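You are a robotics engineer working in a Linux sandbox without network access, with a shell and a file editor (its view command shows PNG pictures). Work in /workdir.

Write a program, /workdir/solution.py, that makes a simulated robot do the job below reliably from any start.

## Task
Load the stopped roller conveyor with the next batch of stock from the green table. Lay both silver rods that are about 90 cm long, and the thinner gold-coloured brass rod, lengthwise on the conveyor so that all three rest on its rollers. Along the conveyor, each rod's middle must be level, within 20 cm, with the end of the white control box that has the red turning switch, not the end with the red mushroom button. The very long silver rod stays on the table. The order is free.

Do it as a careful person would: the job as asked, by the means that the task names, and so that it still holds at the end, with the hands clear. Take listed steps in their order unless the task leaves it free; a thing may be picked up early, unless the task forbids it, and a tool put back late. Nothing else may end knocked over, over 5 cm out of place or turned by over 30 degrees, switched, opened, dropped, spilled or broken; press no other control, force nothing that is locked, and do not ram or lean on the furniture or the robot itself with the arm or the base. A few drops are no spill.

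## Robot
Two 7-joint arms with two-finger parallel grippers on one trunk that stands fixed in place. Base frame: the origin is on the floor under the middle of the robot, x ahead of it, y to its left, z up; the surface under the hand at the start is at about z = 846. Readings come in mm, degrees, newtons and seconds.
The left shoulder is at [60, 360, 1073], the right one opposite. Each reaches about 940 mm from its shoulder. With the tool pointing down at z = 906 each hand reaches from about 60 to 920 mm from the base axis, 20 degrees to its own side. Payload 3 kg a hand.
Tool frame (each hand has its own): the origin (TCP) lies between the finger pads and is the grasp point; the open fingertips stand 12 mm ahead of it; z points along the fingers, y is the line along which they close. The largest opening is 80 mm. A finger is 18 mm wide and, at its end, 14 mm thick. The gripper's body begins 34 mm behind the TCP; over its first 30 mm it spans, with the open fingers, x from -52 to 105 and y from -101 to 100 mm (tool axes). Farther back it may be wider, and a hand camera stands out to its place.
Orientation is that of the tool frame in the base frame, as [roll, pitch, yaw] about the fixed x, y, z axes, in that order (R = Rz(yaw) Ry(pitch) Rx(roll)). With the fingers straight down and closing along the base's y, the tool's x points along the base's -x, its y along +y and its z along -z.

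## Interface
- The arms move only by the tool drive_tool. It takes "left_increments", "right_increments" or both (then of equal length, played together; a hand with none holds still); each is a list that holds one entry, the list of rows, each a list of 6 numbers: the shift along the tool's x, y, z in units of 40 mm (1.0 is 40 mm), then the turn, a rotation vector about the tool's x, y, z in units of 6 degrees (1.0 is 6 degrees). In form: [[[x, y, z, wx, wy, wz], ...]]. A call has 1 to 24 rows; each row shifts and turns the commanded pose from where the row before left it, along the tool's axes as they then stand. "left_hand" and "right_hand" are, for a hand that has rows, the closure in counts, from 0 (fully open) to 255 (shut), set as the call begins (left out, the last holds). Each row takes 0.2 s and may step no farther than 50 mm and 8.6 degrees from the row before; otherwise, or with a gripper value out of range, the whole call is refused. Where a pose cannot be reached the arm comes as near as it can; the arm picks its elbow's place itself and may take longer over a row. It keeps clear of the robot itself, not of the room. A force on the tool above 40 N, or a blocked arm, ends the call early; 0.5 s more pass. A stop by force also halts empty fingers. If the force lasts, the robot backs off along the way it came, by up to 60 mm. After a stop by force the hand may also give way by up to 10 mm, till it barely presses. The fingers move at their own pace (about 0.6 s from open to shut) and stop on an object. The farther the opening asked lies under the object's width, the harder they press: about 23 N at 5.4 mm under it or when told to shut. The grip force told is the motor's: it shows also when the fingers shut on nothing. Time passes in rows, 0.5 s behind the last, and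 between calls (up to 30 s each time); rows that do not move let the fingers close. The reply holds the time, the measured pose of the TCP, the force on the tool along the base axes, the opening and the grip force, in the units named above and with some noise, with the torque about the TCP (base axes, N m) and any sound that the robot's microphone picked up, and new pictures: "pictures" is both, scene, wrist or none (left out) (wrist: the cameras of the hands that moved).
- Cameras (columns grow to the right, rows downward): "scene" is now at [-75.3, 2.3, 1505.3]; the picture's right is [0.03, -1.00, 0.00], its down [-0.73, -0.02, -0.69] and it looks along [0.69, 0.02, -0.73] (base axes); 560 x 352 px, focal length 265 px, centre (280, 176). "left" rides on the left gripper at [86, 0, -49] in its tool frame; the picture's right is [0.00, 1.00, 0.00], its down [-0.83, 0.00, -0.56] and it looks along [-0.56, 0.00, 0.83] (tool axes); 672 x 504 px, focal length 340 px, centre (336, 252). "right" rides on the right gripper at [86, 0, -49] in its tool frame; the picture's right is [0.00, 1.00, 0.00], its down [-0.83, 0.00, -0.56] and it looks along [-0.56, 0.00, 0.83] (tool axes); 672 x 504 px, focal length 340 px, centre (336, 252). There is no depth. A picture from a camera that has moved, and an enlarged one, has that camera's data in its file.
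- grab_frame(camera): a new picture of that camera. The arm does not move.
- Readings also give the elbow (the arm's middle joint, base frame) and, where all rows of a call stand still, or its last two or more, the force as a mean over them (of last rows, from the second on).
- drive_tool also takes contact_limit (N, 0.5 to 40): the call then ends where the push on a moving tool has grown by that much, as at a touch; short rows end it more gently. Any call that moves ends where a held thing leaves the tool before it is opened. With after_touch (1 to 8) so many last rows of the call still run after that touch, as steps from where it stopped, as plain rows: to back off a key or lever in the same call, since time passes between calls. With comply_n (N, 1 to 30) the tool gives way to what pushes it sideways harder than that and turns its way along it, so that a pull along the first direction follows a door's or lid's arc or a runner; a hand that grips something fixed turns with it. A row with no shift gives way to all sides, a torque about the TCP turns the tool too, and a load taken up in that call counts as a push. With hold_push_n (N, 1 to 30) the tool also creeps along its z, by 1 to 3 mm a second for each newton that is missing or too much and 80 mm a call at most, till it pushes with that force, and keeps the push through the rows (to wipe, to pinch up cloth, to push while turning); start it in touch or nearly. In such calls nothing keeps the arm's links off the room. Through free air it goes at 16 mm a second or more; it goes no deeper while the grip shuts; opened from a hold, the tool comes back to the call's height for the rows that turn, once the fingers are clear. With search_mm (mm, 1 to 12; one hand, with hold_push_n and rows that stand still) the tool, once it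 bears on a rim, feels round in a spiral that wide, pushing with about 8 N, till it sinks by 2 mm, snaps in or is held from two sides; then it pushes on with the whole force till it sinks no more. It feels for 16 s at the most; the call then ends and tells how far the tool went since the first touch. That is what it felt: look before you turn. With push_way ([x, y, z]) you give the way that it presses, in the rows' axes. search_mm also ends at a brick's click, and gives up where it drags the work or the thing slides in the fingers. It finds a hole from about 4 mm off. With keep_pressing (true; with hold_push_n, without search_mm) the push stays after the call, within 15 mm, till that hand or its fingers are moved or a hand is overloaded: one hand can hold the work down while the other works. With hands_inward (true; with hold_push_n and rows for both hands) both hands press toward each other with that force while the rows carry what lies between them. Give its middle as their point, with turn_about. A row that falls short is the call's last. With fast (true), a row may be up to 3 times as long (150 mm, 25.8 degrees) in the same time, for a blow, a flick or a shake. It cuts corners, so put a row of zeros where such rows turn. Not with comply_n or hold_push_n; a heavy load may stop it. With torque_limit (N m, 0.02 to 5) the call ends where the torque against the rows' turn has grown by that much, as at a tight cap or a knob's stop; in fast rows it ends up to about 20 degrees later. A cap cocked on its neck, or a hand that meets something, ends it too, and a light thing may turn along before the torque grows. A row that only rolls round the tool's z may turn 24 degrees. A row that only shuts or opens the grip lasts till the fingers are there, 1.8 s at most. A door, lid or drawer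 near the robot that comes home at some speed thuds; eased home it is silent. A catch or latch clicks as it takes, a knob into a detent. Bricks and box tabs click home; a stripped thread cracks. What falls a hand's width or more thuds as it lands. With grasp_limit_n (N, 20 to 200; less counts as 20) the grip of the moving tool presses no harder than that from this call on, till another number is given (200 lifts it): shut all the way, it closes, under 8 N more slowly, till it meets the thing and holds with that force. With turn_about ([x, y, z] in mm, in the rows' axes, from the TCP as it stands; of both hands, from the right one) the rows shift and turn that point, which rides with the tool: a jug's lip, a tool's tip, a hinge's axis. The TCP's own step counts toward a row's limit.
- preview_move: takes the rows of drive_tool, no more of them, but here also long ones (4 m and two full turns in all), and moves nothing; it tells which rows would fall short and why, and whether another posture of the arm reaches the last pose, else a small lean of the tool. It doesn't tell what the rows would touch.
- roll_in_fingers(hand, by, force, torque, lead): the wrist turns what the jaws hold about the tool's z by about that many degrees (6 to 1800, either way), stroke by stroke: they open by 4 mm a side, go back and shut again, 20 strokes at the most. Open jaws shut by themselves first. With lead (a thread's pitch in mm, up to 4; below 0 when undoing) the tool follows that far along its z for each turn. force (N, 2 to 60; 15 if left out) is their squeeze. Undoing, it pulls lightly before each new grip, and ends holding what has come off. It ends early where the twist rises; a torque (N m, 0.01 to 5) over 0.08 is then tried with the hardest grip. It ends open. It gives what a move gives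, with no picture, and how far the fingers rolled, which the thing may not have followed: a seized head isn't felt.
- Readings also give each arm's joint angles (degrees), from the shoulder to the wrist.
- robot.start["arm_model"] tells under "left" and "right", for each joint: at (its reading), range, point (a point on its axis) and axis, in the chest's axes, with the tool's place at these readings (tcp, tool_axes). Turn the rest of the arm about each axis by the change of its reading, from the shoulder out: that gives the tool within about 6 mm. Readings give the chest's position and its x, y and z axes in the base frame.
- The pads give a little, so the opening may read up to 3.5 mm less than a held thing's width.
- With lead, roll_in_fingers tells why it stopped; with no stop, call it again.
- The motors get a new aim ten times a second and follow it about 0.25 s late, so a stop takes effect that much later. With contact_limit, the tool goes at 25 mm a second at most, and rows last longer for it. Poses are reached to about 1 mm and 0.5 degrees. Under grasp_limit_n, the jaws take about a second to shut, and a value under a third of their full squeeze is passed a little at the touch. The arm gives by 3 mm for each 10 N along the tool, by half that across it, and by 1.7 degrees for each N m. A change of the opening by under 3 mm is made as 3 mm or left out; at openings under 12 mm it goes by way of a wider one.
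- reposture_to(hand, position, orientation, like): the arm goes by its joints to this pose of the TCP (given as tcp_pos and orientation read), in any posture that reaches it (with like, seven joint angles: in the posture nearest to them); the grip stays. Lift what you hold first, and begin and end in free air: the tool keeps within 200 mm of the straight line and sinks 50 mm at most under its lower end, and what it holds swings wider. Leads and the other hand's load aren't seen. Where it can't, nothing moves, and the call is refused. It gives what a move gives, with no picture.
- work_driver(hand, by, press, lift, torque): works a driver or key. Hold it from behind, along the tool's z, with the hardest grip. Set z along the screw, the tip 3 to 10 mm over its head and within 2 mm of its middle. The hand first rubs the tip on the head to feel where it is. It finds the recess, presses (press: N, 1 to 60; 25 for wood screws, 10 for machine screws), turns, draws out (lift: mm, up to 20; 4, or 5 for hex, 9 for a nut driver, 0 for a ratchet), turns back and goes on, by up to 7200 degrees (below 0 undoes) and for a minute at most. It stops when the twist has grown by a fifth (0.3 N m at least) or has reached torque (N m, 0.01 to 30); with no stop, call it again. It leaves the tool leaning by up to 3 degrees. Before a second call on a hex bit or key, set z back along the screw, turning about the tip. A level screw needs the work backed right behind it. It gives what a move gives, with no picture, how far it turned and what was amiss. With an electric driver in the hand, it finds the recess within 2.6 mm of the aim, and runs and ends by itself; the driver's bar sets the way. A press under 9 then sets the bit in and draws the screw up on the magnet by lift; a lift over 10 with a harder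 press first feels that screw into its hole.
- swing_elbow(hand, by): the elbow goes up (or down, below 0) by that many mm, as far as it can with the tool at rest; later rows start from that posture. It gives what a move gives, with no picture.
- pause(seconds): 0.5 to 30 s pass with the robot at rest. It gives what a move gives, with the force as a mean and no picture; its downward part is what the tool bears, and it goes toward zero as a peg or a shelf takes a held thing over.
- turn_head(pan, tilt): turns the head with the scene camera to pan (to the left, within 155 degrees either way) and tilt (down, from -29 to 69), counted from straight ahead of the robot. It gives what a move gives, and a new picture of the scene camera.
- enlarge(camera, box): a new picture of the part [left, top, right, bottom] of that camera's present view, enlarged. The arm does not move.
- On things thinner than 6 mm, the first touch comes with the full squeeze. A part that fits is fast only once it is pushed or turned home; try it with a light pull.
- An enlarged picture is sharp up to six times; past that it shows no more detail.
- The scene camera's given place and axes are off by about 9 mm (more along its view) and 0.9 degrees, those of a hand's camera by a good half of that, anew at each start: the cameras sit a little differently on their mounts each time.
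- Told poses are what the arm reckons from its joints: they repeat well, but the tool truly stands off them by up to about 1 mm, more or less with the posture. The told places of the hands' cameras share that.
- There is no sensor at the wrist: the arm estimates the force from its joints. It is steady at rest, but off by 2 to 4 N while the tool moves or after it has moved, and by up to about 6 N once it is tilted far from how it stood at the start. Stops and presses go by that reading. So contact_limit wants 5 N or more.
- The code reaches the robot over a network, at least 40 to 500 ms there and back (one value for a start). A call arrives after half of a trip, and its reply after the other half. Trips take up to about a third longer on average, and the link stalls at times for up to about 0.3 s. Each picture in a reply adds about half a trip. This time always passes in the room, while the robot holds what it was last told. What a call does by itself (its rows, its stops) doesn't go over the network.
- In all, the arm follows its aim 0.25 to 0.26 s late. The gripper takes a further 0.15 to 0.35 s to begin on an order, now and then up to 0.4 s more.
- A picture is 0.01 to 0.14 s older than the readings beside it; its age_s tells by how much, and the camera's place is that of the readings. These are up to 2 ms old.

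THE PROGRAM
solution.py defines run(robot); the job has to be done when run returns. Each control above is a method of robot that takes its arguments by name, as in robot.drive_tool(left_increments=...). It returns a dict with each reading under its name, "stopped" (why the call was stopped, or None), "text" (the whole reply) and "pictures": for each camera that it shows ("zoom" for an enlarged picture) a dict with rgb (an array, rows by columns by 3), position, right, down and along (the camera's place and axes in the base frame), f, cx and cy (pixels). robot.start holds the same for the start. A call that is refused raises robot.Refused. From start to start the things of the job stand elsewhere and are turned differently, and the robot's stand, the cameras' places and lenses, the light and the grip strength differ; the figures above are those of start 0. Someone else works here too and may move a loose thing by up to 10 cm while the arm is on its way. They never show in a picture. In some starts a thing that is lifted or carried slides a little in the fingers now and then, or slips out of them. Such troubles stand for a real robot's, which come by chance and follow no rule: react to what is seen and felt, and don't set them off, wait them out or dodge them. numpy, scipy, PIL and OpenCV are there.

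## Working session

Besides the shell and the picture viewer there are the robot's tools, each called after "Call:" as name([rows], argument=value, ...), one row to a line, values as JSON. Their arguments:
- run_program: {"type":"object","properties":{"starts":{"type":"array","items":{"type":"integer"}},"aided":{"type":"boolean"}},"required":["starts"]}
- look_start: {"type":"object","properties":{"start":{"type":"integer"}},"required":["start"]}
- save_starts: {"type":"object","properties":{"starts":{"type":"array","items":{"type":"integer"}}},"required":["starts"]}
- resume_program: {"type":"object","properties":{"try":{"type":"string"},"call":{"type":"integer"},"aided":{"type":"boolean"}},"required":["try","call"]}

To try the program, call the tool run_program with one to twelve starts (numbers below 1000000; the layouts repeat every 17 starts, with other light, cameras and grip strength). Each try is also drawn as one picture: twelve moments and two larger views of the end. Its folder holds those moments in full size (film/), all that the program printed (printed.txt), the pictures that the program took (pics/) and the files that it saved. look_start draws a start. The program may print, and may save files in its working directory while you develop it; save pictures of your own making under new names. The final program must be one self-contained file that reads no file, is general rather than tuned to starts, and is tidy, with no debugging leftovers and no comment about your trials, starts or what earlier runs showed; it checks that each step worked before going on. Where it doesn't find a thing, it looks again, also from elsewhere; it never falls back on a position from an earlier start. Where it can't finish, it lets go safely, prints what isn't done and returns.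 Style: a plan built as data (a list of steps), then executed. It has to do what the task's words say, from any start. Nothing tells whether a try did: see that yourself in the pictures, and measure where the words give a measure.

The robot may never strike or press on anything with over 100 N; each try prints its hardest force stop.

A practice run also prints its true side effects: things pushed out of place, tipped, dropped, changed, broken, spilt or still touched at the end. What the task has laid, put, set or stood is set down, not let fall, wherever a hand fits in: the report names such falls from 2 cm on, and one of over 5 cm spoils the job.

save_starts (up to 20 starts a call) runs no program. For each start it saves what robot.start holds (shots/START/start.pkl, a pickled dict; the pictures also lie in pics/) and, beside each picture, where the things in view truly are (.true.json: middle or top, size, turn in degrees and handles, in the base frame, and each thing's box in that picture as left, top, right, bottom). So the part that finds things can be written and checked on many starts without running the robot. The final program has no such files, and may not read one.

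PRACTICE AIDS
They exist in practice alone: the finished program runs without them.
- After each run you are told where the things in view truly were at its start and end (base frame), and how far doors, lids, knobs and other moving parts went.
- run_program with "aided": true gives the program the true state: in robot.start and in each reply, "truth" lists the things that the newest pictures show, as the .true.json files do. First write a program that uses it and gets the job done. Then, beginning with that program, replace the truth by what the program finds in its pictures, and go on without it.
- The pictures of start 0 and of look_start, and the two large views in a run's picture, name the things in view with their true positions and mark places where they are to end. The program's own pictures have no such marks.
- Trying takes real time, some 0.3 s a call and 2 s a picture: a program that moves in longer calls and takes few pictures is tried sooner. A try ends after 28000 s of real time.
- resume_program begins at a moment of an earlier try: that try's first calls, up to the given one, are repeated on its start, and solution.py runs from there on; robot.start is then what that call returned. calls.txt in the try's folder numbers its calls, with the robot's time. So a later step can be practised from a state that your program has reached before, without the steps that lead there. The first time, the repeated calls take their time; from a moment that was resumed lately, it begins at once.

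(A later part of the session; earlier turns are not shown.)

Call:
run_program(starts=[731110,731111,731112,731113,731114,731115,731116,731117])

```text
start 731110: the program ran to its end; ended at 218 s after 95 calls; force stops 0; side effects: none; picture: runs/023_start731110/film.png
truly, at the start (base frame, mm): short silver rod middle [730.0, 40.0, 870.0], turned 0.0 degrees; roller conveyor top [425.0, -250.0, 850.0], turned 0.0 degrees; short silver rod middle [796.0, -40.0, 870.0], turned -179.0 degrees; brass rod middle [647.0, -560.0, 862.0], turned -3.0 degrees; red power switch middle [620.0, 95.0, 911.0], turned to 90.0 degrees (shut 0.0, open 90.0); black direction switch middle [620.0, 165.0, 912.0], turned to 0.0 degrees (shut 0.0, open 60.0); green start button middle [620.0, 230.0, 906.0], slid to -0.0 (shut 0.0, open 5.0); conveyor roller middle [425.0, -386.0, 825.0], turned to 0.0 degrees (shut 0.0, open 360.0); conveyor roller middle [425.0, 9.0, 825.0], turned to 0.0 degrees (shut 0.0, open 360.0); black stop button middle [620.0, 295.0, 906.0], slid to -0.0 (shut 0.0, open 5.0); conveyor roller middle [425.0, -584.0, 825.0], turned to 0.0 degrees (shut 0.0, open 360.0); conveyor roller middle [425.0, -188.0, 825.0], turned to 0.0 degrees (shut 0.0, open 360.0); conveyor roller middle [425.0, 207.0, 825.0], turned to 0.0 degrees (shut 0.0, open 360.0); blue index button middle [620.0, 365.0, 906.0], slid to -0.0 (shut 0.0, open 5.0)
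truly, at the end (base frame, mm): short silver rod middle [478.0, 41.0, 870.0], turned 0.0 degrees; roller conveyor top [425.0, -250.0, 850.0], turned 0.0 degrees; short silver rod middle [417.0, -51.0, 870.0], turned -180.0 degrees; brass rod middle [366.0, 36.0, 862.0], turned 0.0 degrees; red emergency stop middle [620.0, 435.0, 927.0], slid to 0.0 (shut 0.0, open 8.0); blue index button middle [620.0, 365.0, 906.0], slid to -0.0 (shut 0.0, open 5.0); conveyor roller middle [425.0, 405.0, 825.0], turned to -0.0 degrees (shut 0.0, open 360.0); black stop button middle [620.0, 295.0, 906.0], slid to -0.0 (shut 0.0, open 5.0); conveyor roller middle [425.0, -386.0, 825.0], turned to -0.0 degrees (shut 0.0, open 360.0); conveyor roller middle [425.0, -584.0, 825.0], turned to 0.0 degrees (shut 0.0, open 360.0); conveyor roller middle [425.0, 602.0, 825.0], turned to 0.0 degrees (shut 0.0, open 360.0); green start button middle [620.0, 230.0, 906.0], slid to -0.0 (shut 0.0, open 5.0)
truly, parts that move: red power switch turns from 0 (shut) to 90 (open) degrees: 90 at the start, 90 to 90 on the way, 90 at the end; black direction switch turns from 0 (shut) to 60 (open) degrees: 0 at the start, 0 to 0 on the way, 0 at the end; green start button slides from 0 (shut) to 5 (open) mm: -0 at the start, -0 to -0 on the way, -0 at the end; conveyor roller turns from 0 (shut) to 360 (open) degrees: 0 at the start, 0 to 0 on the way, -0 at the end; conveyor roller turns from 0 (shut) to 360 (open) degrees: 0 at the start, 0 to 0.3 on the way, 0.3 at the end; black stop button slides from 0 (shut) to 5 (open) mm: -0 at the start, -0 to -0 on the way, -0 at the end; conveyor roller turns from 0 (shut) to 360 (open) degrees: 0 at the start, 0 to 0 on the way, 0 at the end; conveyor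 roller turns from 0 (shut) to 360 (open) degrees: 0 at the start, 0 to 0.1 on the way, 0.1 at the end
All three rods lie on the conveyor, level with the switch end of the control box.

start 731111: the program ran to its end; ended at 216 s after 96 calls; force stops 0; side effects: none; picture: runs/023_start731111/film.png
truly, at the start (base frame, mm): short silver rod middle [750.0, 158.0, 870.0], turned 179.0 degrees; roller conveyor top [425.0, -150.0, 850.0], turned 0.0 degrees; short silver rod middle [815.0, 140.0, 870.0], turned 0.0 degrees; brass rod middle [653.0, -389.0, 862.0], turned 178.0 degrees; red power switch middle [620.0, 195.0, 911.0], turned to 90.0 degrees (shut 0.0, open 90.0); black direction switch middle [620.0, 265.0, 912.0], turned to 0.0 degrees (shut 0.0, open 60.0); conveyor roller middle [425.0, -286.0, 825.0], turned to 0.0 degrees (shut 0.0, open 360.0); green start button middle [620.0, 330.0, 906.0], slid to -0.0 (shut 0.0, open 5.0); conveyor roller middle [425.0, -88.0, 825.0], turned to 0.0 degrees (shut 0.0, open 360.0); conveyor roller middle [425.0, 109.0, 825.0], turned to 0.0 degrees (shut 0.0, open 360.0); black stop button middle [620.0, 395.0, 906.0], slid to -0.0 (shut 0.0, open 5.0); conveyor roller middle [425.0, 307.0, 825.0], turned to 0.0 degrees (shut 0.0, open 360.0); conveyor roller middle [425.0, -484.0, 825.0], turned to 0.0 degrees (shut 0.0, open 360.0); blue index button middle [620.0, 465.0, 906.0], slid to -0.0 (shut 0.0, open 5.0); red emergency stop middle [620.0, 535.0, 927.0], slid to 0.0 (shut 0.0, open 8.0)
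truly, at the end (base frame, mm): short silver rod middle [479.0, 142.0, 870.0], turned -180.0 degrees; roller conveyor top [425.0, -150.0, 850.0], turned 0.0 degrees; short silver rod middle [417.0, 80.0, 870.0], turned 0.0 degrees; brass rod middle [365.0, 141.0, 862.0], turned 180.0 degrees; red emergency stop middle [620.0, 535.0, 927.0], slid to 0.0 (shut 0.0, open 8.0); blue index button middle [620.0, 465.0, 906.0], slid to -0.0 (shut 0.0, open 5.0); black stop button middle [620.0, 395.0, 906.0], slid to -0.0 (shut 0.0, open 5.0); green start button middle [620.0, 330.0, 906.0], slid to -0.0 (shut 0.0, open 5.0); conveyor roller middle [425.0, 505.0, 825.0], turned to 0.0 degrees (shut 0.0, open 360.0); conveyor roller middle [425.0, -484.0, 825.0], turned to 0.0 degrees (shut 0.0, open 360.0); black direction switch middle [620.0, 265.0, 912.0], turned to 0.0 degrees (shut 0.0, open 60.0); conveyor roller middle [425.0, 307.0, 825.0], turned to 0.0 degrees (shut 0.0, open 360.0); conveyor roller middle [425.0, -286.0, 825.0], turned to -0.0 degrees (shut 0.0, open 360.0); conveyor roller middle [425.0, -682.0, 825.0], turned to 0.0 degrees (shut 0.0, open 360.0); conveyor roller middle [425.0, 702.0, 825.0], turned to 0.0 degrees (shut 0.0, open 360.0); red power switch middle [620.0, 195.0, 911.0], turned to 90.0 degrees (shut 0.0, open 90.0)
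truly, parts that move: red power switch turns from 0 (shut) to 90 (open) degrees: 90 at the start, 90 to 90 on the way, 90 at the end; black direction switch turns from 0 (shut) to 60 (open) degrees: 0 at the start, 0 to 0 on the way, 0 at the end; conveyor roller turns from 0 (shut) to 360 (open) degrees: 0 at the start, 0 to 0 on the way, -0 at the end; green start button slides from 0 (shut) to 5 (open) mm: -0 at the start, -0 to -0 on the way, -0 at the end; conveyor roller turns from 0 (shut) to 360 (open) degrees: 0 at the start, 0 to 0 on the way, 0 at the end; conveyor roller turns from 0 (shut) to 360 (open) degrees: 0 at the start, 0 to 0.1 on the way, 0.1 at the end; black stop button slides from 0 (shut) to 5 (open) mm: -0 at the start, -0 to -0 on the way, -0 at the end; conveyor roller turns from 0 (shut) to 360 (open) degrees: 0 at the start, 0 to 0 on the way, 0 at the end
All three rods lie on the conveyor, level with the switch end of the control box.

start 731112: the program ran to its end; ended at 205 s after 97 calls; force stops 0; side effects: none; picture: runs/023_start731112/film.png
truly, at the start (base frame, mm): short silver rod middle [730.0, 140.0, 870.0], turned 0.0 degrees; roller conveyor top [425.0, -150.0, 850.0], turned 0.0 degrees; short silver rod middle [815.0, 140.0, 870.0], turned 0.0 degrees; brass rod middle [570.0, -426.0, 862.0], turned 3.0 degrees; black direction switch middle [620.0, 265.0, 912.0], turned to 0.0 degrees (shut 0.0, open 60.0); red power switch middle [620.0, 195.0, 911.0], turned to 90.0 degrees (shut 0.0, open 90.0); green start button middle [620.0, 330.0, 906.0], slid to -0.0 (shut 0.0, open 5.0); black stop button middle [620.0, 395.0, 906.0], slid to -0.0 (shut 0.0, open 5.0); conveyor roller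 middle [425.0, -286.0, 825.0], turned to 0.0 degrees (shut 0.0, open 360.0); conveyor roller middle [425.0, -484.0, 825.0], turned to 0.0 degrees (shut 0.0, open 360.0); blue index button middle [620.0, 465.0, 906.0], slid to -0.0 (shut 0.0, open 5.0); red emergency stop middle [620.0, 535.0, 927.0], slid to 0.0 (shut 0.0, open 8.0); conveyor roller middle [425.0, 307.0, 825.0], turned to 0.0 degrees (shut 0.0, open 360.0); conveyor roller middle [425.0, -88.0, 825.0], turned to 0.0 degrees (shut 0.0, open 360.0); conveyor roller middle [425.0, 109.0, 825.0], turned to 0.0 degrees (shut 0.0, open 360.0); conveyor roller middle [425.0, -682.0, 825.0], turned to 0.0 degrees (shut 0.0, open 360.0)
truly, at the end (base frame, mm): short silver rod middle [478.0, 136.0, 870.0], turned 0.0 degrees; roller conveyor top [425.0, -150.0, 850.0], turned 0.0 degrees; short silver rod middle [417.0, 80.0, 870.0], turned 0.0 degrees; brass rod middle [364.0, 138.0, 862.0], turned 0.0 degrees; red emergency stop middle [620.0, 535.0, 927.0], slid to 0.0 (shut 0.0, open 8.0); blue index button middle [620.0, 465.0, 906.0], slid to -0.0 (shut 0.0, open 5.0); black stop button middle [620.0, 395.0, 906.0], slid to -0.0 (shut 0.0, open 5.0); green start button middle [620.0, 330.0, 906.0], slid to -0.0 (shut 0.0, open 5.0); conveyor roller middle [425.0, -484.0, 825.0], turned to 0.0 degrees (shut 0.0, open 360.0); conveyor roller middle [425.0, 505.0, 825.0], turned to 0.0 degrees (shut 0.0, open 360.0); black direction switch middle [620.0, 265.0, 912.0], turned to 0.0 degrees (shut 0.0, open 60.0); conveyor roller middle [425.0, 307.0, 825.0], turned to 0.0 degrees (shut 0.0, open 360.0); conveyor roller middle [425.0, -286.0, 825.0], turned to 0.0 degrees (shut 0.0, open 360.0); conveyor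 roller middle [425.0, -682.0, 825.0], turned to 0.0 degrees (shut 0.0, open 360.0); rubber stamp middle [600.0, 730.0, 889.0], turned 90.0 degrees; conveyor roller middle [425.0, 702.0, 825.0], turned to 0.0 degrees (shut 0.0, open 360.0)
truly, parts that move: black direction switch turns from 0 (shut) to 60 (open) degrees: 0 at the start, 0 to 0 on the way, 0 at the end; red power switch turns from 0 (shut) to 90 (open) degrees: 90 at the start, 90 to 90 on the way, 90 at the end; green start button slides from 0 (shut) to 5 (open) mm: -0 at the start, -0 to -0 on the way, -0 at the end; black stop button slides from 0 (shut) to 5 (open) mm: -0 at the start, -0 to -0 on the way, -0 at the end; conveyor roller turns from 0 (shut) to 360 (open) degrees: 0 at the start, 0 to 0 on the way, 0 at the end; conveyor roller turns from 0 (shut) to 360 (open) degrees: 0 at the start, 0 to 0 on the way, 0 at the end; blue index button slides from 0 (shut) to 5 (open) mm: -0 at the start, -0 to -0 on the way, -0 at the end; red emergency stop slides from 0 (shut) to 8 (open) mm: 0 at the start, 0 to 0 on the way, 0 at the end
All three rods lie on the conveyor, level with the switch end of the control box.

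start 731113: the program ran to its end; ended at 211 s after 96 calls; force stops 0; side effects: none; picture: runs/023_start731113/film.png
truly, at the start (base frame, mm): short silver rod middle [680.0, 90.0, 870.0], turned 0.0 degrees; roller conveyor top [375.0, -200.0, 850.0], turned 0.0 degrees; short silver rod middle [765.0, 90.0, 870.0], turned 0.0 degrees; brass rod middle [532.0, -385.0, 862.0], turned -4.0 degrees; red emergency stop middle [570.0, 485.0, 927.0], slid to 0.0 (shut 0.0, open 8.0); rubber stamp middle [550.0, 680.0, 889.0], turned 90.0 degrees; conveyor roller middle [375.0, 652.0, 825.0], turned to 0.0 degrees (shut 0.0, open 360.0); blue index button middle [570.0, 415.0, 906.0], slid to -0.0 (shut 0.0, open 5.0); conveyor roller middle [375.0, 455.0, 825.0], turned to 0.0 degrees (shut 0.0, open 360.0); black stop button middle [570.0, 345.0, 906.0], slid to -0.0 (shut 0.0, open 5.0); conveyor roller middle [375.0, -336.0, 825.0], turned to 0.0 degrees (shut 0.0, open 360.0); conveyor roller middle [375.0, -534.0, 825.0], turned to 0.0 degrees (shut 0.0, open 360.0); green start button middle [570.0, 280.0, 906.0], slid to -0.0 (shut 0.0, open 5.0); conveyor roller middle [375.0, 850.0, 825.0], turned to 0.0 degrees (shut 0.0, open 360.0); batch card middle [590.0, 860.0, 850.0], turned 90.0 degrees; conveyor roller middle [375.0, 257.0, 825.0], turned to 0.0 degrees (shut 0.0, open 360.0)
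truly, at the end (base frame, mm): short silver rod middle [429.0, 99.0, 870.0], turned 0.0 degrees; roller conveyor top [375.0, -200.0, 850.0], turned 0.0 degrees; short silver rod middle [367.0, 35.0, 870.0], turned 0.0 degrees; brass rod middle [316.0, 97.0, 862.0], turned 0.0 degrees; red emergency stop middle [570.0, 485.0, 927.0], slid to 0.0 (shut 0.0, open 8.0); blue index button middle [570.0, 415.0, 906.0], slid to -0.0 (shut 0.0, open 5.0); black stop button middle [570.0, 345.0, 906.0], slid to -0.0 (shut 0.0, open 5.0); green start button middle [570.0, 280.0, 906.0], slid to -0.0 (shut 0.0, open 5.0); conveyor roller middle [375.0, 455.0, 825.0], turned to -0.0 degrees (shut 0.0, open 360.0); conveyor roller middle [375.0, -534.0, 825.0], turned to 0.0 degrees (shut 0.0, open 360.0); conveyor roller middle [375.0, -336.0, 825.0], turned to 0.1 degrees (shut 0.0, open 360.0); black direction switch middle [570.0, 215.0, 912.0], turned to 0.0 degrees (shut 0.0, open 60.0); conveyor roller middle [375.0, 652.0, 825.0], turned to 0.0 degrees (shut 0.0, open 360.0); conveyor roller middle [375.0, 257.0, 825.0], turned to 0.1 degrees (shut 0.0, open 360.0)
truly, parts that move: red emergency stop slides from 0 (shut) to 8 (open) mm: 0 at the start, 0 to 0 on the way, 0 at the end; conveyor roller turns from 0 (shut) to 360 (open) degrees: 0 at the start, 0 to 0 on the way, 0 at the end; blue index button slides from 0 (shut) to 5 (open) mm: -0 at the start, -0 to -0 on the way, -0 at the end; conveyor roller turns from 0 (shut) to 360 (open) degrees: 0 at the start, 0 to 0 on the way, -0 at the end; black stop button slides from 0 (shut) to 5 (open) mm: -0 at the start, -0 to -0 on the way, -0 at the end; conveyor roller turns from 0 (shut) to 360 (open) degrees: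 0 at the start, 0 to 0.1 on the way, 0.1 at the end; conveyor roller turns from 0 (shut) to 360 (open) degrees: 0 at the start, 0 to 0 on the way, 0 at the end; green start button slides from 0 (shut) to 5 (open) mm: -0 at the start, -0 to -0 on the way, -0 at the end
All three rods lie on the conveyor, level with the switch end of the control box.

start 731114: the program ran to its end; ended at 211 s after 96 calls; force stops 0; side effects: none; picture: runs/023_start731114/film.png
truly, at the start (base frame, mm): short silver rod middle [730.0, 190.0, 870.0], turned 0.0 degrees; roller conveyor top [425.0, -100.0, 850.0], turned 0.0 degrees; short silver rod middle [815.0, 190.0, 870.0], turned 0.0 degrees; brass rod middle [592.0, -228.0, 862.0], turned 6.0 degrees; red power switch middle [620.0, 245.0, 911.0], turned to 90.0 degrees (shut 0.0, open 90.0); black direction switch middle [620.0, 315.0, 912.0], turned to 0.0 degrees (shut 0.0, open 60.0); green start button middle [620.0, 380.0, 906.0], slid to -0.0 (shut 0.0, open 5.0); conveyor roller middle [425.0, 159.0, 825.0], turned to 0.0 degrees (shut 0.0, open 360.0); conveyor roller middle [425.0, -236.0, 825.0], turned to 0.0 degrees (shut 0.0, open 360.0); black stop button middle [620.0, 445.0, 906.0], slid to -0.0 (shut 0.0, open 5.0); conveyor roller middle [425.0, -434.0, 825.0], turned to 0.0 degrees (shut 0.0, open 360.0); conveyor roller middle [425.0, 357.0, 825.0], turned to 0.0 degrees (shut 0.0, open 360.0); conveyor roller middle [425.0, -38.0, 825.0], turned to 0.0 degrees (shut 0.0, open 360.0); blue index button middle [620.0, 515.0, 906.0], slid to -0.0 (shut 0.0, open 5.0)
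truly, at the end (base frame, mm): short silver rod middle [481.0, 193.0, 870.0], turned 0.0 degrees; roller conveyor top [425.0, -100.0, 850.0], turned 0.0 degrees; short silver rod middle [418.0, 107.0, 870.0], turned 0.0 degrees; brass rod middle [366.0, 198.0, 862.0], turned 0.0 degrees; red emergency stop middle [620.0, 585.0, 927.0], slid to 0.0 (shut 0.0, open 8.0); blue index button middle [620.0, 515.0, 906.0], slid to -0.0 (shut 0.0, open 5.0); black stop button middle [620.0, 445.0, 906.0], slid to -0.0 (shut 0.0, open 5.0); green start button middle [620.0, 380.0, 906.0], slid to -0.0 (shut 0.0, open 5.0); black direction switch middle [620.0, 315.0, 912.0], turned to 0.0 degrees (shut 0.0, open 60.0); conveyor roller middle [425.0, -434.0, 825.0], turned to 0.0 degrees (shut 0.0, open 360.0); conveyor roller middle [425.0, 555.0, 825.0], turned to 0.0 degrees (shut 0.0, open 360.0); conveyor roller middle [425.0, 357.0, 825.0], turned to 0.1 degrees (shut 0.0, open 360.0); conveyor roller middle [425.0, -632.0, 825.0], turned to 0.0 degrees (shut 0.0, open 360.0); red power switch middle [620.0, 245.0, 911.0], turned to 90.0 degrees (shut 0.0, open 90.0); conveyor roller middle [425.0, -236.0, 825.0], turned to 0.1 degrees (shut 0.0, open 360.0)
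truly, parts that move: red power switch turns from 0 (shut) to 90 (open) degrees: 90 at the start, 90 to 90 on the way, 90 at the end; black direction switch turns from 0 (shut) to 60 (open) degrees: 0 at the start, 0 to 0 on the way, 0 at the end; green start button slides from 0 (shut) to 5 (open) mm: -0 at the start, -0 to -0 on the way, -0 at the end; conveyor roller turns from 0 (shut) to 360 (open) degrees: 0 at the start, 0 to 0.1 on the way, 0 at the end; conveyor roller turns from 0 (shut) to 360 (open) degrees: 0 at the start, 0 to 0.1 on the way, 0.1 at the end; black stop button slides from 0 (shut) to 5 (open) mm: -0 at the start, -0 to -0 on the way, -0 at the end; conveyor roller turns from 0 (shut) to 360 (open) degrees: 0 at the start, 0 to 0 on the way, 0 at the end; conveyor roller turns from 0 (shut) to 360 (open) degrees: 0 at the start, 0 to 0.1 on the way, 0.1 at the end
All three rods lie on the conveyor, level with the switch end of the control box.

start 731115: the program ran to its end; ended at 225 s after 95 calls; force stops 0; side effects: none; picture: runs/023_start731115/film.png
truly, at the start (base frame, mm): short silver rod middle [780.0, 140.0, 870.0], turned 0.0 degrees; roller conveyor top [475.0, -150.0, 850.0], turned 0.0 degrees; short silver rod middle [879.0, 86.0, 870.0], turned -1.0 degrees; brass rod middle [671.0, -365.0, 862.0], turned 0.0 degrees; red power switch middle [670.0, 195.0, 911.0], turned to 90.0 degrees (shut 0.0, open 90.0); black direction switch middle [670.0, 265.0, 912.0], turned to 0.0 degrees (shut 0.0, open 60.0); green start button middle [670.0, 330.0, 906.0], slid to -0.0 (shut 0.0, open 5.0); black stop button middle [670.0, 395.0, 906.0], slid to -0.0 (shut 0.0, open 5.0); conveyor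 roller middle [475.0, -286.0, 825.0], turned to 0.0 degrees (shut 0.0, open 360.0); blue index button middle [670.0, 465.0, 906.0], slid to -0.0 (shut 0.0, open 5.0); conveyor roller middle [475.0, -484.0, 825.0], turned to 0.0 degrees (shut 0.0, open 360.0); conveyor roller middle [475.0, 307.0, 825.0], turned to 0.0 degrees (shut 0.0, open 360.0); conveyor roller middle [475.0, 109.0, 825.0], turned to 0.0 degrees (shut 0.0, open 360.0); red emergency stop middle [670.0, 535.0, 927.0], slid to 0.0 (shut 0.0, open 8.0); conveyor roller middle [475.0, -88.0, 825.0], turned to 0.0 degrees (shut 0.0, open 360.0); conveyor roller middle [475.0, 505.0, 825.0], turned to 0.0 degrees (shut 0.0, open 360.0)
truly, at the end (base frame, mm): short silver rod middle [529.0, 145.0, 870.0], turned 0.0 degrees; roller conveyor top [475.0, -150.0, 850.0], turned 0.0 degrees; short silver rod middle [465.0, 113.0, 870.0], turned 0.0 degrees; brass rod middle [416.0, 147.0, 862.0], turned 0.0 degrees; red emergency stop middle [670.0, 535.0, 927.0], slid to 0.0 (shut 0.0, open 8.0); conveyor roller middle [475.0, -484.0, 825.0], turned to 0.0 degrees (shut 0.0, open 360.0); black stop button middle [670.0, 395.0, 906.0], slid to -0.0 (shut 0.0, open 5.0); conveyor roller middle [475.0, 505.0, 825.0], turned to 0.0 degrees (shut 0.0, open 360.0); green start button middle [670.0, 330.0, 906.0], slid to -0.0 (shut 0.0, open 5.0); conveyor roller middle [475.0, 307.0, 825.0], turned to 0.2 degrees (shut 0.0, open 360.0); black direction switch middle [670.0, 265.0, 912.0], turned to 0.0 degrees (shut 0.0, open 60.0); conveyor roller middle [475.0, -286.0, 825.0], turned to -0.1 degrees (shut 0.0, open 360.0); conveyor roller middle [475.0, -682.0, 825.0], turned to 0.0 degrees (shut 0.0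, open 360.0); conveyor roller middle [475.0, 702.0, 825.0], turned to 0.0 degrees (shut 0.0, open 360.0)
truly, parts that move: red power switch turns from 0 (shut) to 90 (open) degrees: 90 at the start, 90 to 90 on the way, 90 at the end; black direction switch turns from 0 (shut) to 60 (open) degrees: 0 at the start, 0 to 0 on the way, 0 at the end; green start button slides from 0 (shut) to 5 (open) mm: -0 at the start, -0 to -0 on the way, -0 at the end; black stop button slides from 0 (shut) to 5 (open) mm: -0 at the start, -0 to -0 on the way, -0 at the end; conveyor roller turns from 0 (shut) to 360 (open) degrees: 0 at the start, -0.1 to 0 on the way, -0.1 at the end; blue index button slides from 0 (shut) to 5 (open) mm: -0 at the start, -0 to -0 on the way, -0 at the end; conveyor roller turns from 0 (shut) to 360 (open) degrees: 0 at the start, 0 to 0 on the way, 0 at the end; conveyor roller turns from 0 (shut) to 360 (open) degrees: 0 at the start, 0 to 0.2 on the way, 0.2 at the end
All three rods lie on the conveyor, level with the switch end of the control box.

start 731116: the program ran to its end; ended at 204 s after 94 calls; force stops 0; side effects: none; picture: runs/023_start731116/film.png
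truly, at the start (base frame, mm): short silver rod middle [680.0, 90.0, 870.0], turned 0.0 degrees; roller conveyor top [375.0, -200.0, 850.0], turned 0.0 degrees; short silver rod middle [765.0, 90.0, 870.0], turned 0.0 degrees; brass rod middle [585.0, -343.0, 862.0], turned -176.0 degrees; red power switch middle [570.0, 145.0, 911.0], turned to 90.0 degrees (shut 0.0, open 90.0); conveyor roller middle [375.0, 59.0, 825.0], turned to 0.0 degrees (shut 0.0, open 360.0); conveyor roller middle [375.0, -336.0, 825.0], turned to 0.0 degrees (shut 0.0, open 360.0); black direction switch middle [570.0, 215.0, 912.0], turned to 0.0 degrees (shut 0.0, open 60.0); green start button middle [570.0, 280.0, 906.0], slid to -0.0 (shut 0.0, open 5.0); conveyor roller middle [375.0, -534.0, 825.0], turned to 0.0 degrees (shut 0.0, open 360.0); conveyor roller middle [375.0, 257.0, 825.0], turned to 0.0 degrees (shut 0.0, open 360.0); conveyor roller middle [375.0, -138.0, 825.0], turned to 0.0 degrees (shut 0.0, open 360.0); black stop button middle [570.0, 345.0, 906.0], slid to -0.0 (shut 0.0, open 5.0); blue index button middle [570.0, 415.0, 906.0], slid to -0.0 (shut 0.0, open 5.0)
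truly, at the end (base frame, mm): short silver rod middle [430.0, 88.0, 870.0], turned 0.0 degrees; roller conveyor top [375.0, -200.0, 850.0], turned 0.0 degrees; short silver rod middle [368.0, 87.0, 870.0], turned 0.0 degrees; brass rod middle [316.0, 91.0, 862.0], turned 180.0 degrees; red emergency stop middle [570.0, 485.0, 927.0], slid to 0.0 (shut 0.0, open 8.0); blue index button middle [570.0, 415.0, 906.0], slid to -0.0 (shut 0.0, open 5.0); black stop button middle [570.0, 345.0, 906.0], slid to -0.0 (shut 0.0, open 5.0); green start button middle [570.0, 280.0, 906.0], slid to -0.0 (shut 0.0, open 5.0); conveyor roller middle [375.0, 455.0, 825.0], turned to -0.0 degrees (shut 0.0, open 360.0); conveyor roller middle [375.0, -534.0, 825.0], turned to 0.0 degrees (shut 0.0, open 360.0); conveyor roller middle [375.0, -336.0, 825.0], turned to -0.0 degrees (shut 0.0, open 360.0); black direction switch middle [570.0, 215.0, 912.0], turned to 0.0 degrees (shut 0.0, open 60.0); conveyor roller middle [375.0, 652.0, 825.0], turned to 0.0 degrees (shut 0.0, open 360.0); conveyor roller middle [375.0, 257.0, 825.0], turned to 0.1 degrees (shut 0.0, open 360.0)
truly, parts that move: red power switch turns from 0 (shut) to 90 (open) degrees: 90 at the start, 90 to 90 on the way, 90 at the end; conveyor roller turns from 0 (shut) to 360 (open) degrees: 0 at the start, 0 to 0.2 on the way, 0.2 at the end; conveyor roller turns from 0 (shut) to 360 (open) degrees: 0 at the start, 0 to 0 on the way, -0 at the end; black direction switch turns from 0 (shut) to 60 (open) degrees: 0 at the start, 0 to 0 on the way, 0 at the end; green start button slides from 0 (shut) to 5 (open) mm: -0 at the start, -0 to -0 on the way, -0 at the end; conveyor roller turns from 0 (shut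) to 360 (open) degrees: 0 at the start, 0 to 0 on the way, 0 at the end; conveyor roller turns from 0 (shut) to 360 (open) degrees: 0 at the start, 0 to 0.1 on the way, 0.1 at the end; conveyor roller turns from 0 (shut) to 360 (open) degrees: 0 at the start, 0 to 0.2 on the way, 0.2 at the end
All three rods lie on the conveyor, level with the switch end of the control box.

start 731117: the program ran to its end; ended at 211 s after 96 calls; force stops 0; side effects: none; picture: runs/023_start731117/film.png
truly, at the start (base frame, mm): short silver rod middle [730.0, 90.0, 870.0], turned 0.0 degrees; roller conveyor top [425.0, -200.0, 850.0], turned 0.0 degrees; short silver rod middle [815.0, 90.0, 870.0], turned 0.0 degrees; brass rod middle [661.0, -496.0, 862.0], turned -1.0 degrees; red power switch middle [620.0, 145.0, 911.0], turned to 90.0 degrees (shut 0.0, open 90.0); black direction switch middle [620.0, 215.0, 912.0], turned to 0.0 degrees (shut 0.0, open 60.0); green start button middle [620.0, 280.0, 906.0], slid to -0.0 (shut 0.0, open 5.0); black stop button middle [620.0, 345.0, 906.0], slid to -0.0 (shut 0.0, open 5.0); conveyor roller middle [425.0, -336.0, 825.0], turned to 0.0 degrees (shut 0.0, open 360.0); blue index button middle [620.0, 415.0, 906.0], slid to -0.0 (shut 0.0, open 5.0); conveyor roller middle [425.0, -534.0, 825.0], turned to 0.0 degrees (shut 0.0, open 360.0); conveyor roller middle [425.0, 257.0, 825.0], turned to 0.0 degrees (shut 0.0, open 360.0); conveyor roller middle [425.0, 59.0, 825.0], turned to 0.0 degrees (shut 0.0, open 360.0); red emergency stop middle [620.0, 485.0, 927.0], slid to 0.0 (shut 0.0, open 8.0); conveyor roller middle [425.0, -138.0, 825.0], turned to 0.0 degrees (shut 0.0, open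 360.0); conveyor roller middle [425.0, 455.0, 825.0], turned to 0.0 degrees (shut 0.0, open 360.0)
truly, at the end (base frame, mm): short silver rod middle [479.0, 96.0, 870.0], turned 0.0 degrees; roller conveyor top [425.0, -200.0, 850.0], turned 0.0 degrees; short silver rod middle [416.0, 35.0, 870.0], turned 0.0 degrees; brass rod middle [364.0, 94.0, 862.0], turned 0.0 degrees; red emergency stop middle [620.0, 485.0, 927.0], slid to 0.0 (shut 0.0, open 8.0); blue index button middle [620.0, 415.0, 906.0], slid to -0.0 (shut 0.0, open 5.0); black stop button middle [620.0, 345.0, 906.0], slid to -0.0 (shut 0.0, open 5.0); conveyor roller middle [425.0, 455.0, 825.0], turned to 0.0 degrees (shut 0.0, open 360.0); conveyor roller middle [425.0, -534.0, 825.0], turned to 0.0 degrees (shut 0.0, open 360.0); green start button middle [620.0, 280.0, 906.0], slid to -0.0 (shut 0.0, open 5.0); conveyor roller middle [425.0, -336.0, 825.0], turned to -0.1 degrees (shut 0.0, open 360.0); rubber stamp middle [600.0, 680.0, 889.0], turned 90.0 degrees; conveyor roller middle [425.0, 652.0, 825.0], turned to 0.0 degrees (shut 0.0, open 360.0); black direction switch middle [620.0, 215.0, 912.0], turned to 0.0 degrees (shut 0.0, open 60.0); conveyor roller middle [425.0, 257.0, 825.0], turned to 0.0 degrees (shut 0.0, open 360.0)
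truly, parts that move: red power switch turns from 0 (shut) to 90 (open) degrees: 90 at the start, 90 to 90 on the way, 90 at the end; black direction switch turns from 0 (shut) to 60 (open) degrees: 0 at the start, 0 to 0 on the way, 0 at the end; green start button slides from 0 (shut) to 5 (open) mm: -0 at the start, -0 to -0 on the way, -0 at the end; black stop button slides from 0 (shut) to 5 (open) mm: -0 at the start, -0 to -0 on the way, -0 at the end; conveyor roller turns from 0 (shut) to 360 (open) degrees: 0 at the start, -0.1 to 0 on the way, -0.1 at the end; blue index button slides from 0 (shut) to 5 (open) mm: -0 at the start, -0 to -0 on the way, -0 at the end; conveyor roller turns from 0 (shut) to 360 (open) degrees: 0 at the start, 0 to 0 on the way, 0 at the end; conveyor roller turns from 0 (shut) to 360 (open) degrees: 0 at the start, 0 to 0 on the way, 0 at the end
All three rods lie on the conveyor, level with the switch end of the control box.
```

View /workdir/runs/023_start731110/film.png

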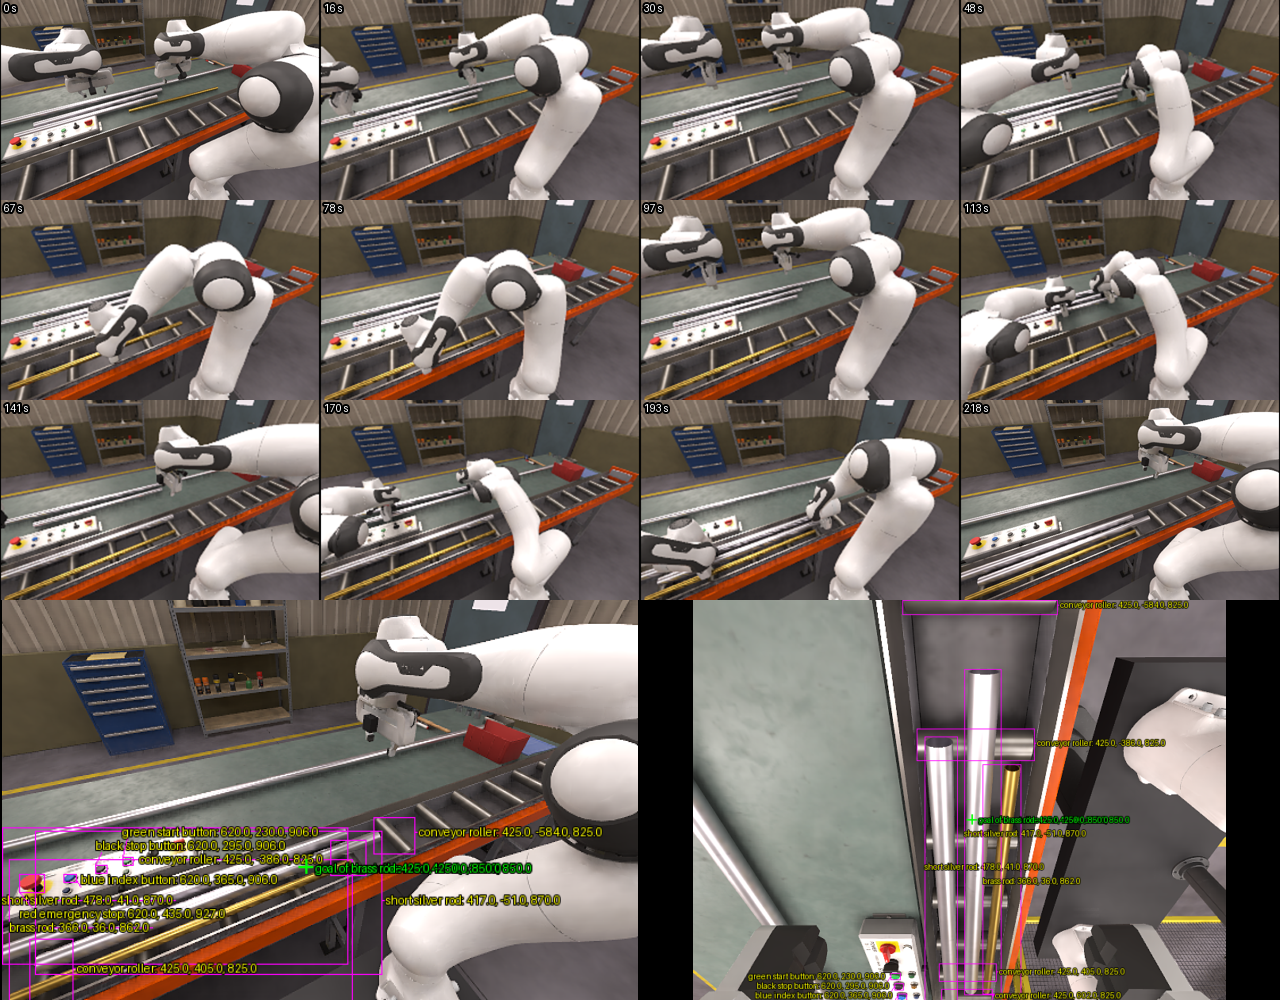

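```bash
cd /workdir && cmp solution.py dev/solution_final2.py && cmp solution.py runs/023_start731117/solution.py && echo same; grep -n "^import\|^from" solution.py; grep -n "print(" solution.py; cat runs/02[23]_*/printed.txt | sort | uniq -c
```

```text
same
7:import copy
8:import itertools
9:from dataclasses import dataclass, replace
11:import cv2
12:import numpy as np
13:from scipy.spatial.transform import Rotation
963:                print(f"Starting the {transfer.rod.kind} rod afresh: {trouble}.")
968:        print(f"Giving up: {trouble}.")
973:        print(f"Not done: these rods were not seen in place on the conveyor: {', '.join(left)}.")
975:        print("All three rods lie on the conveyor, level with the switch end of the control box.")
     17 All three rods lie on the conveyor, level with the switch end of the control box.
```

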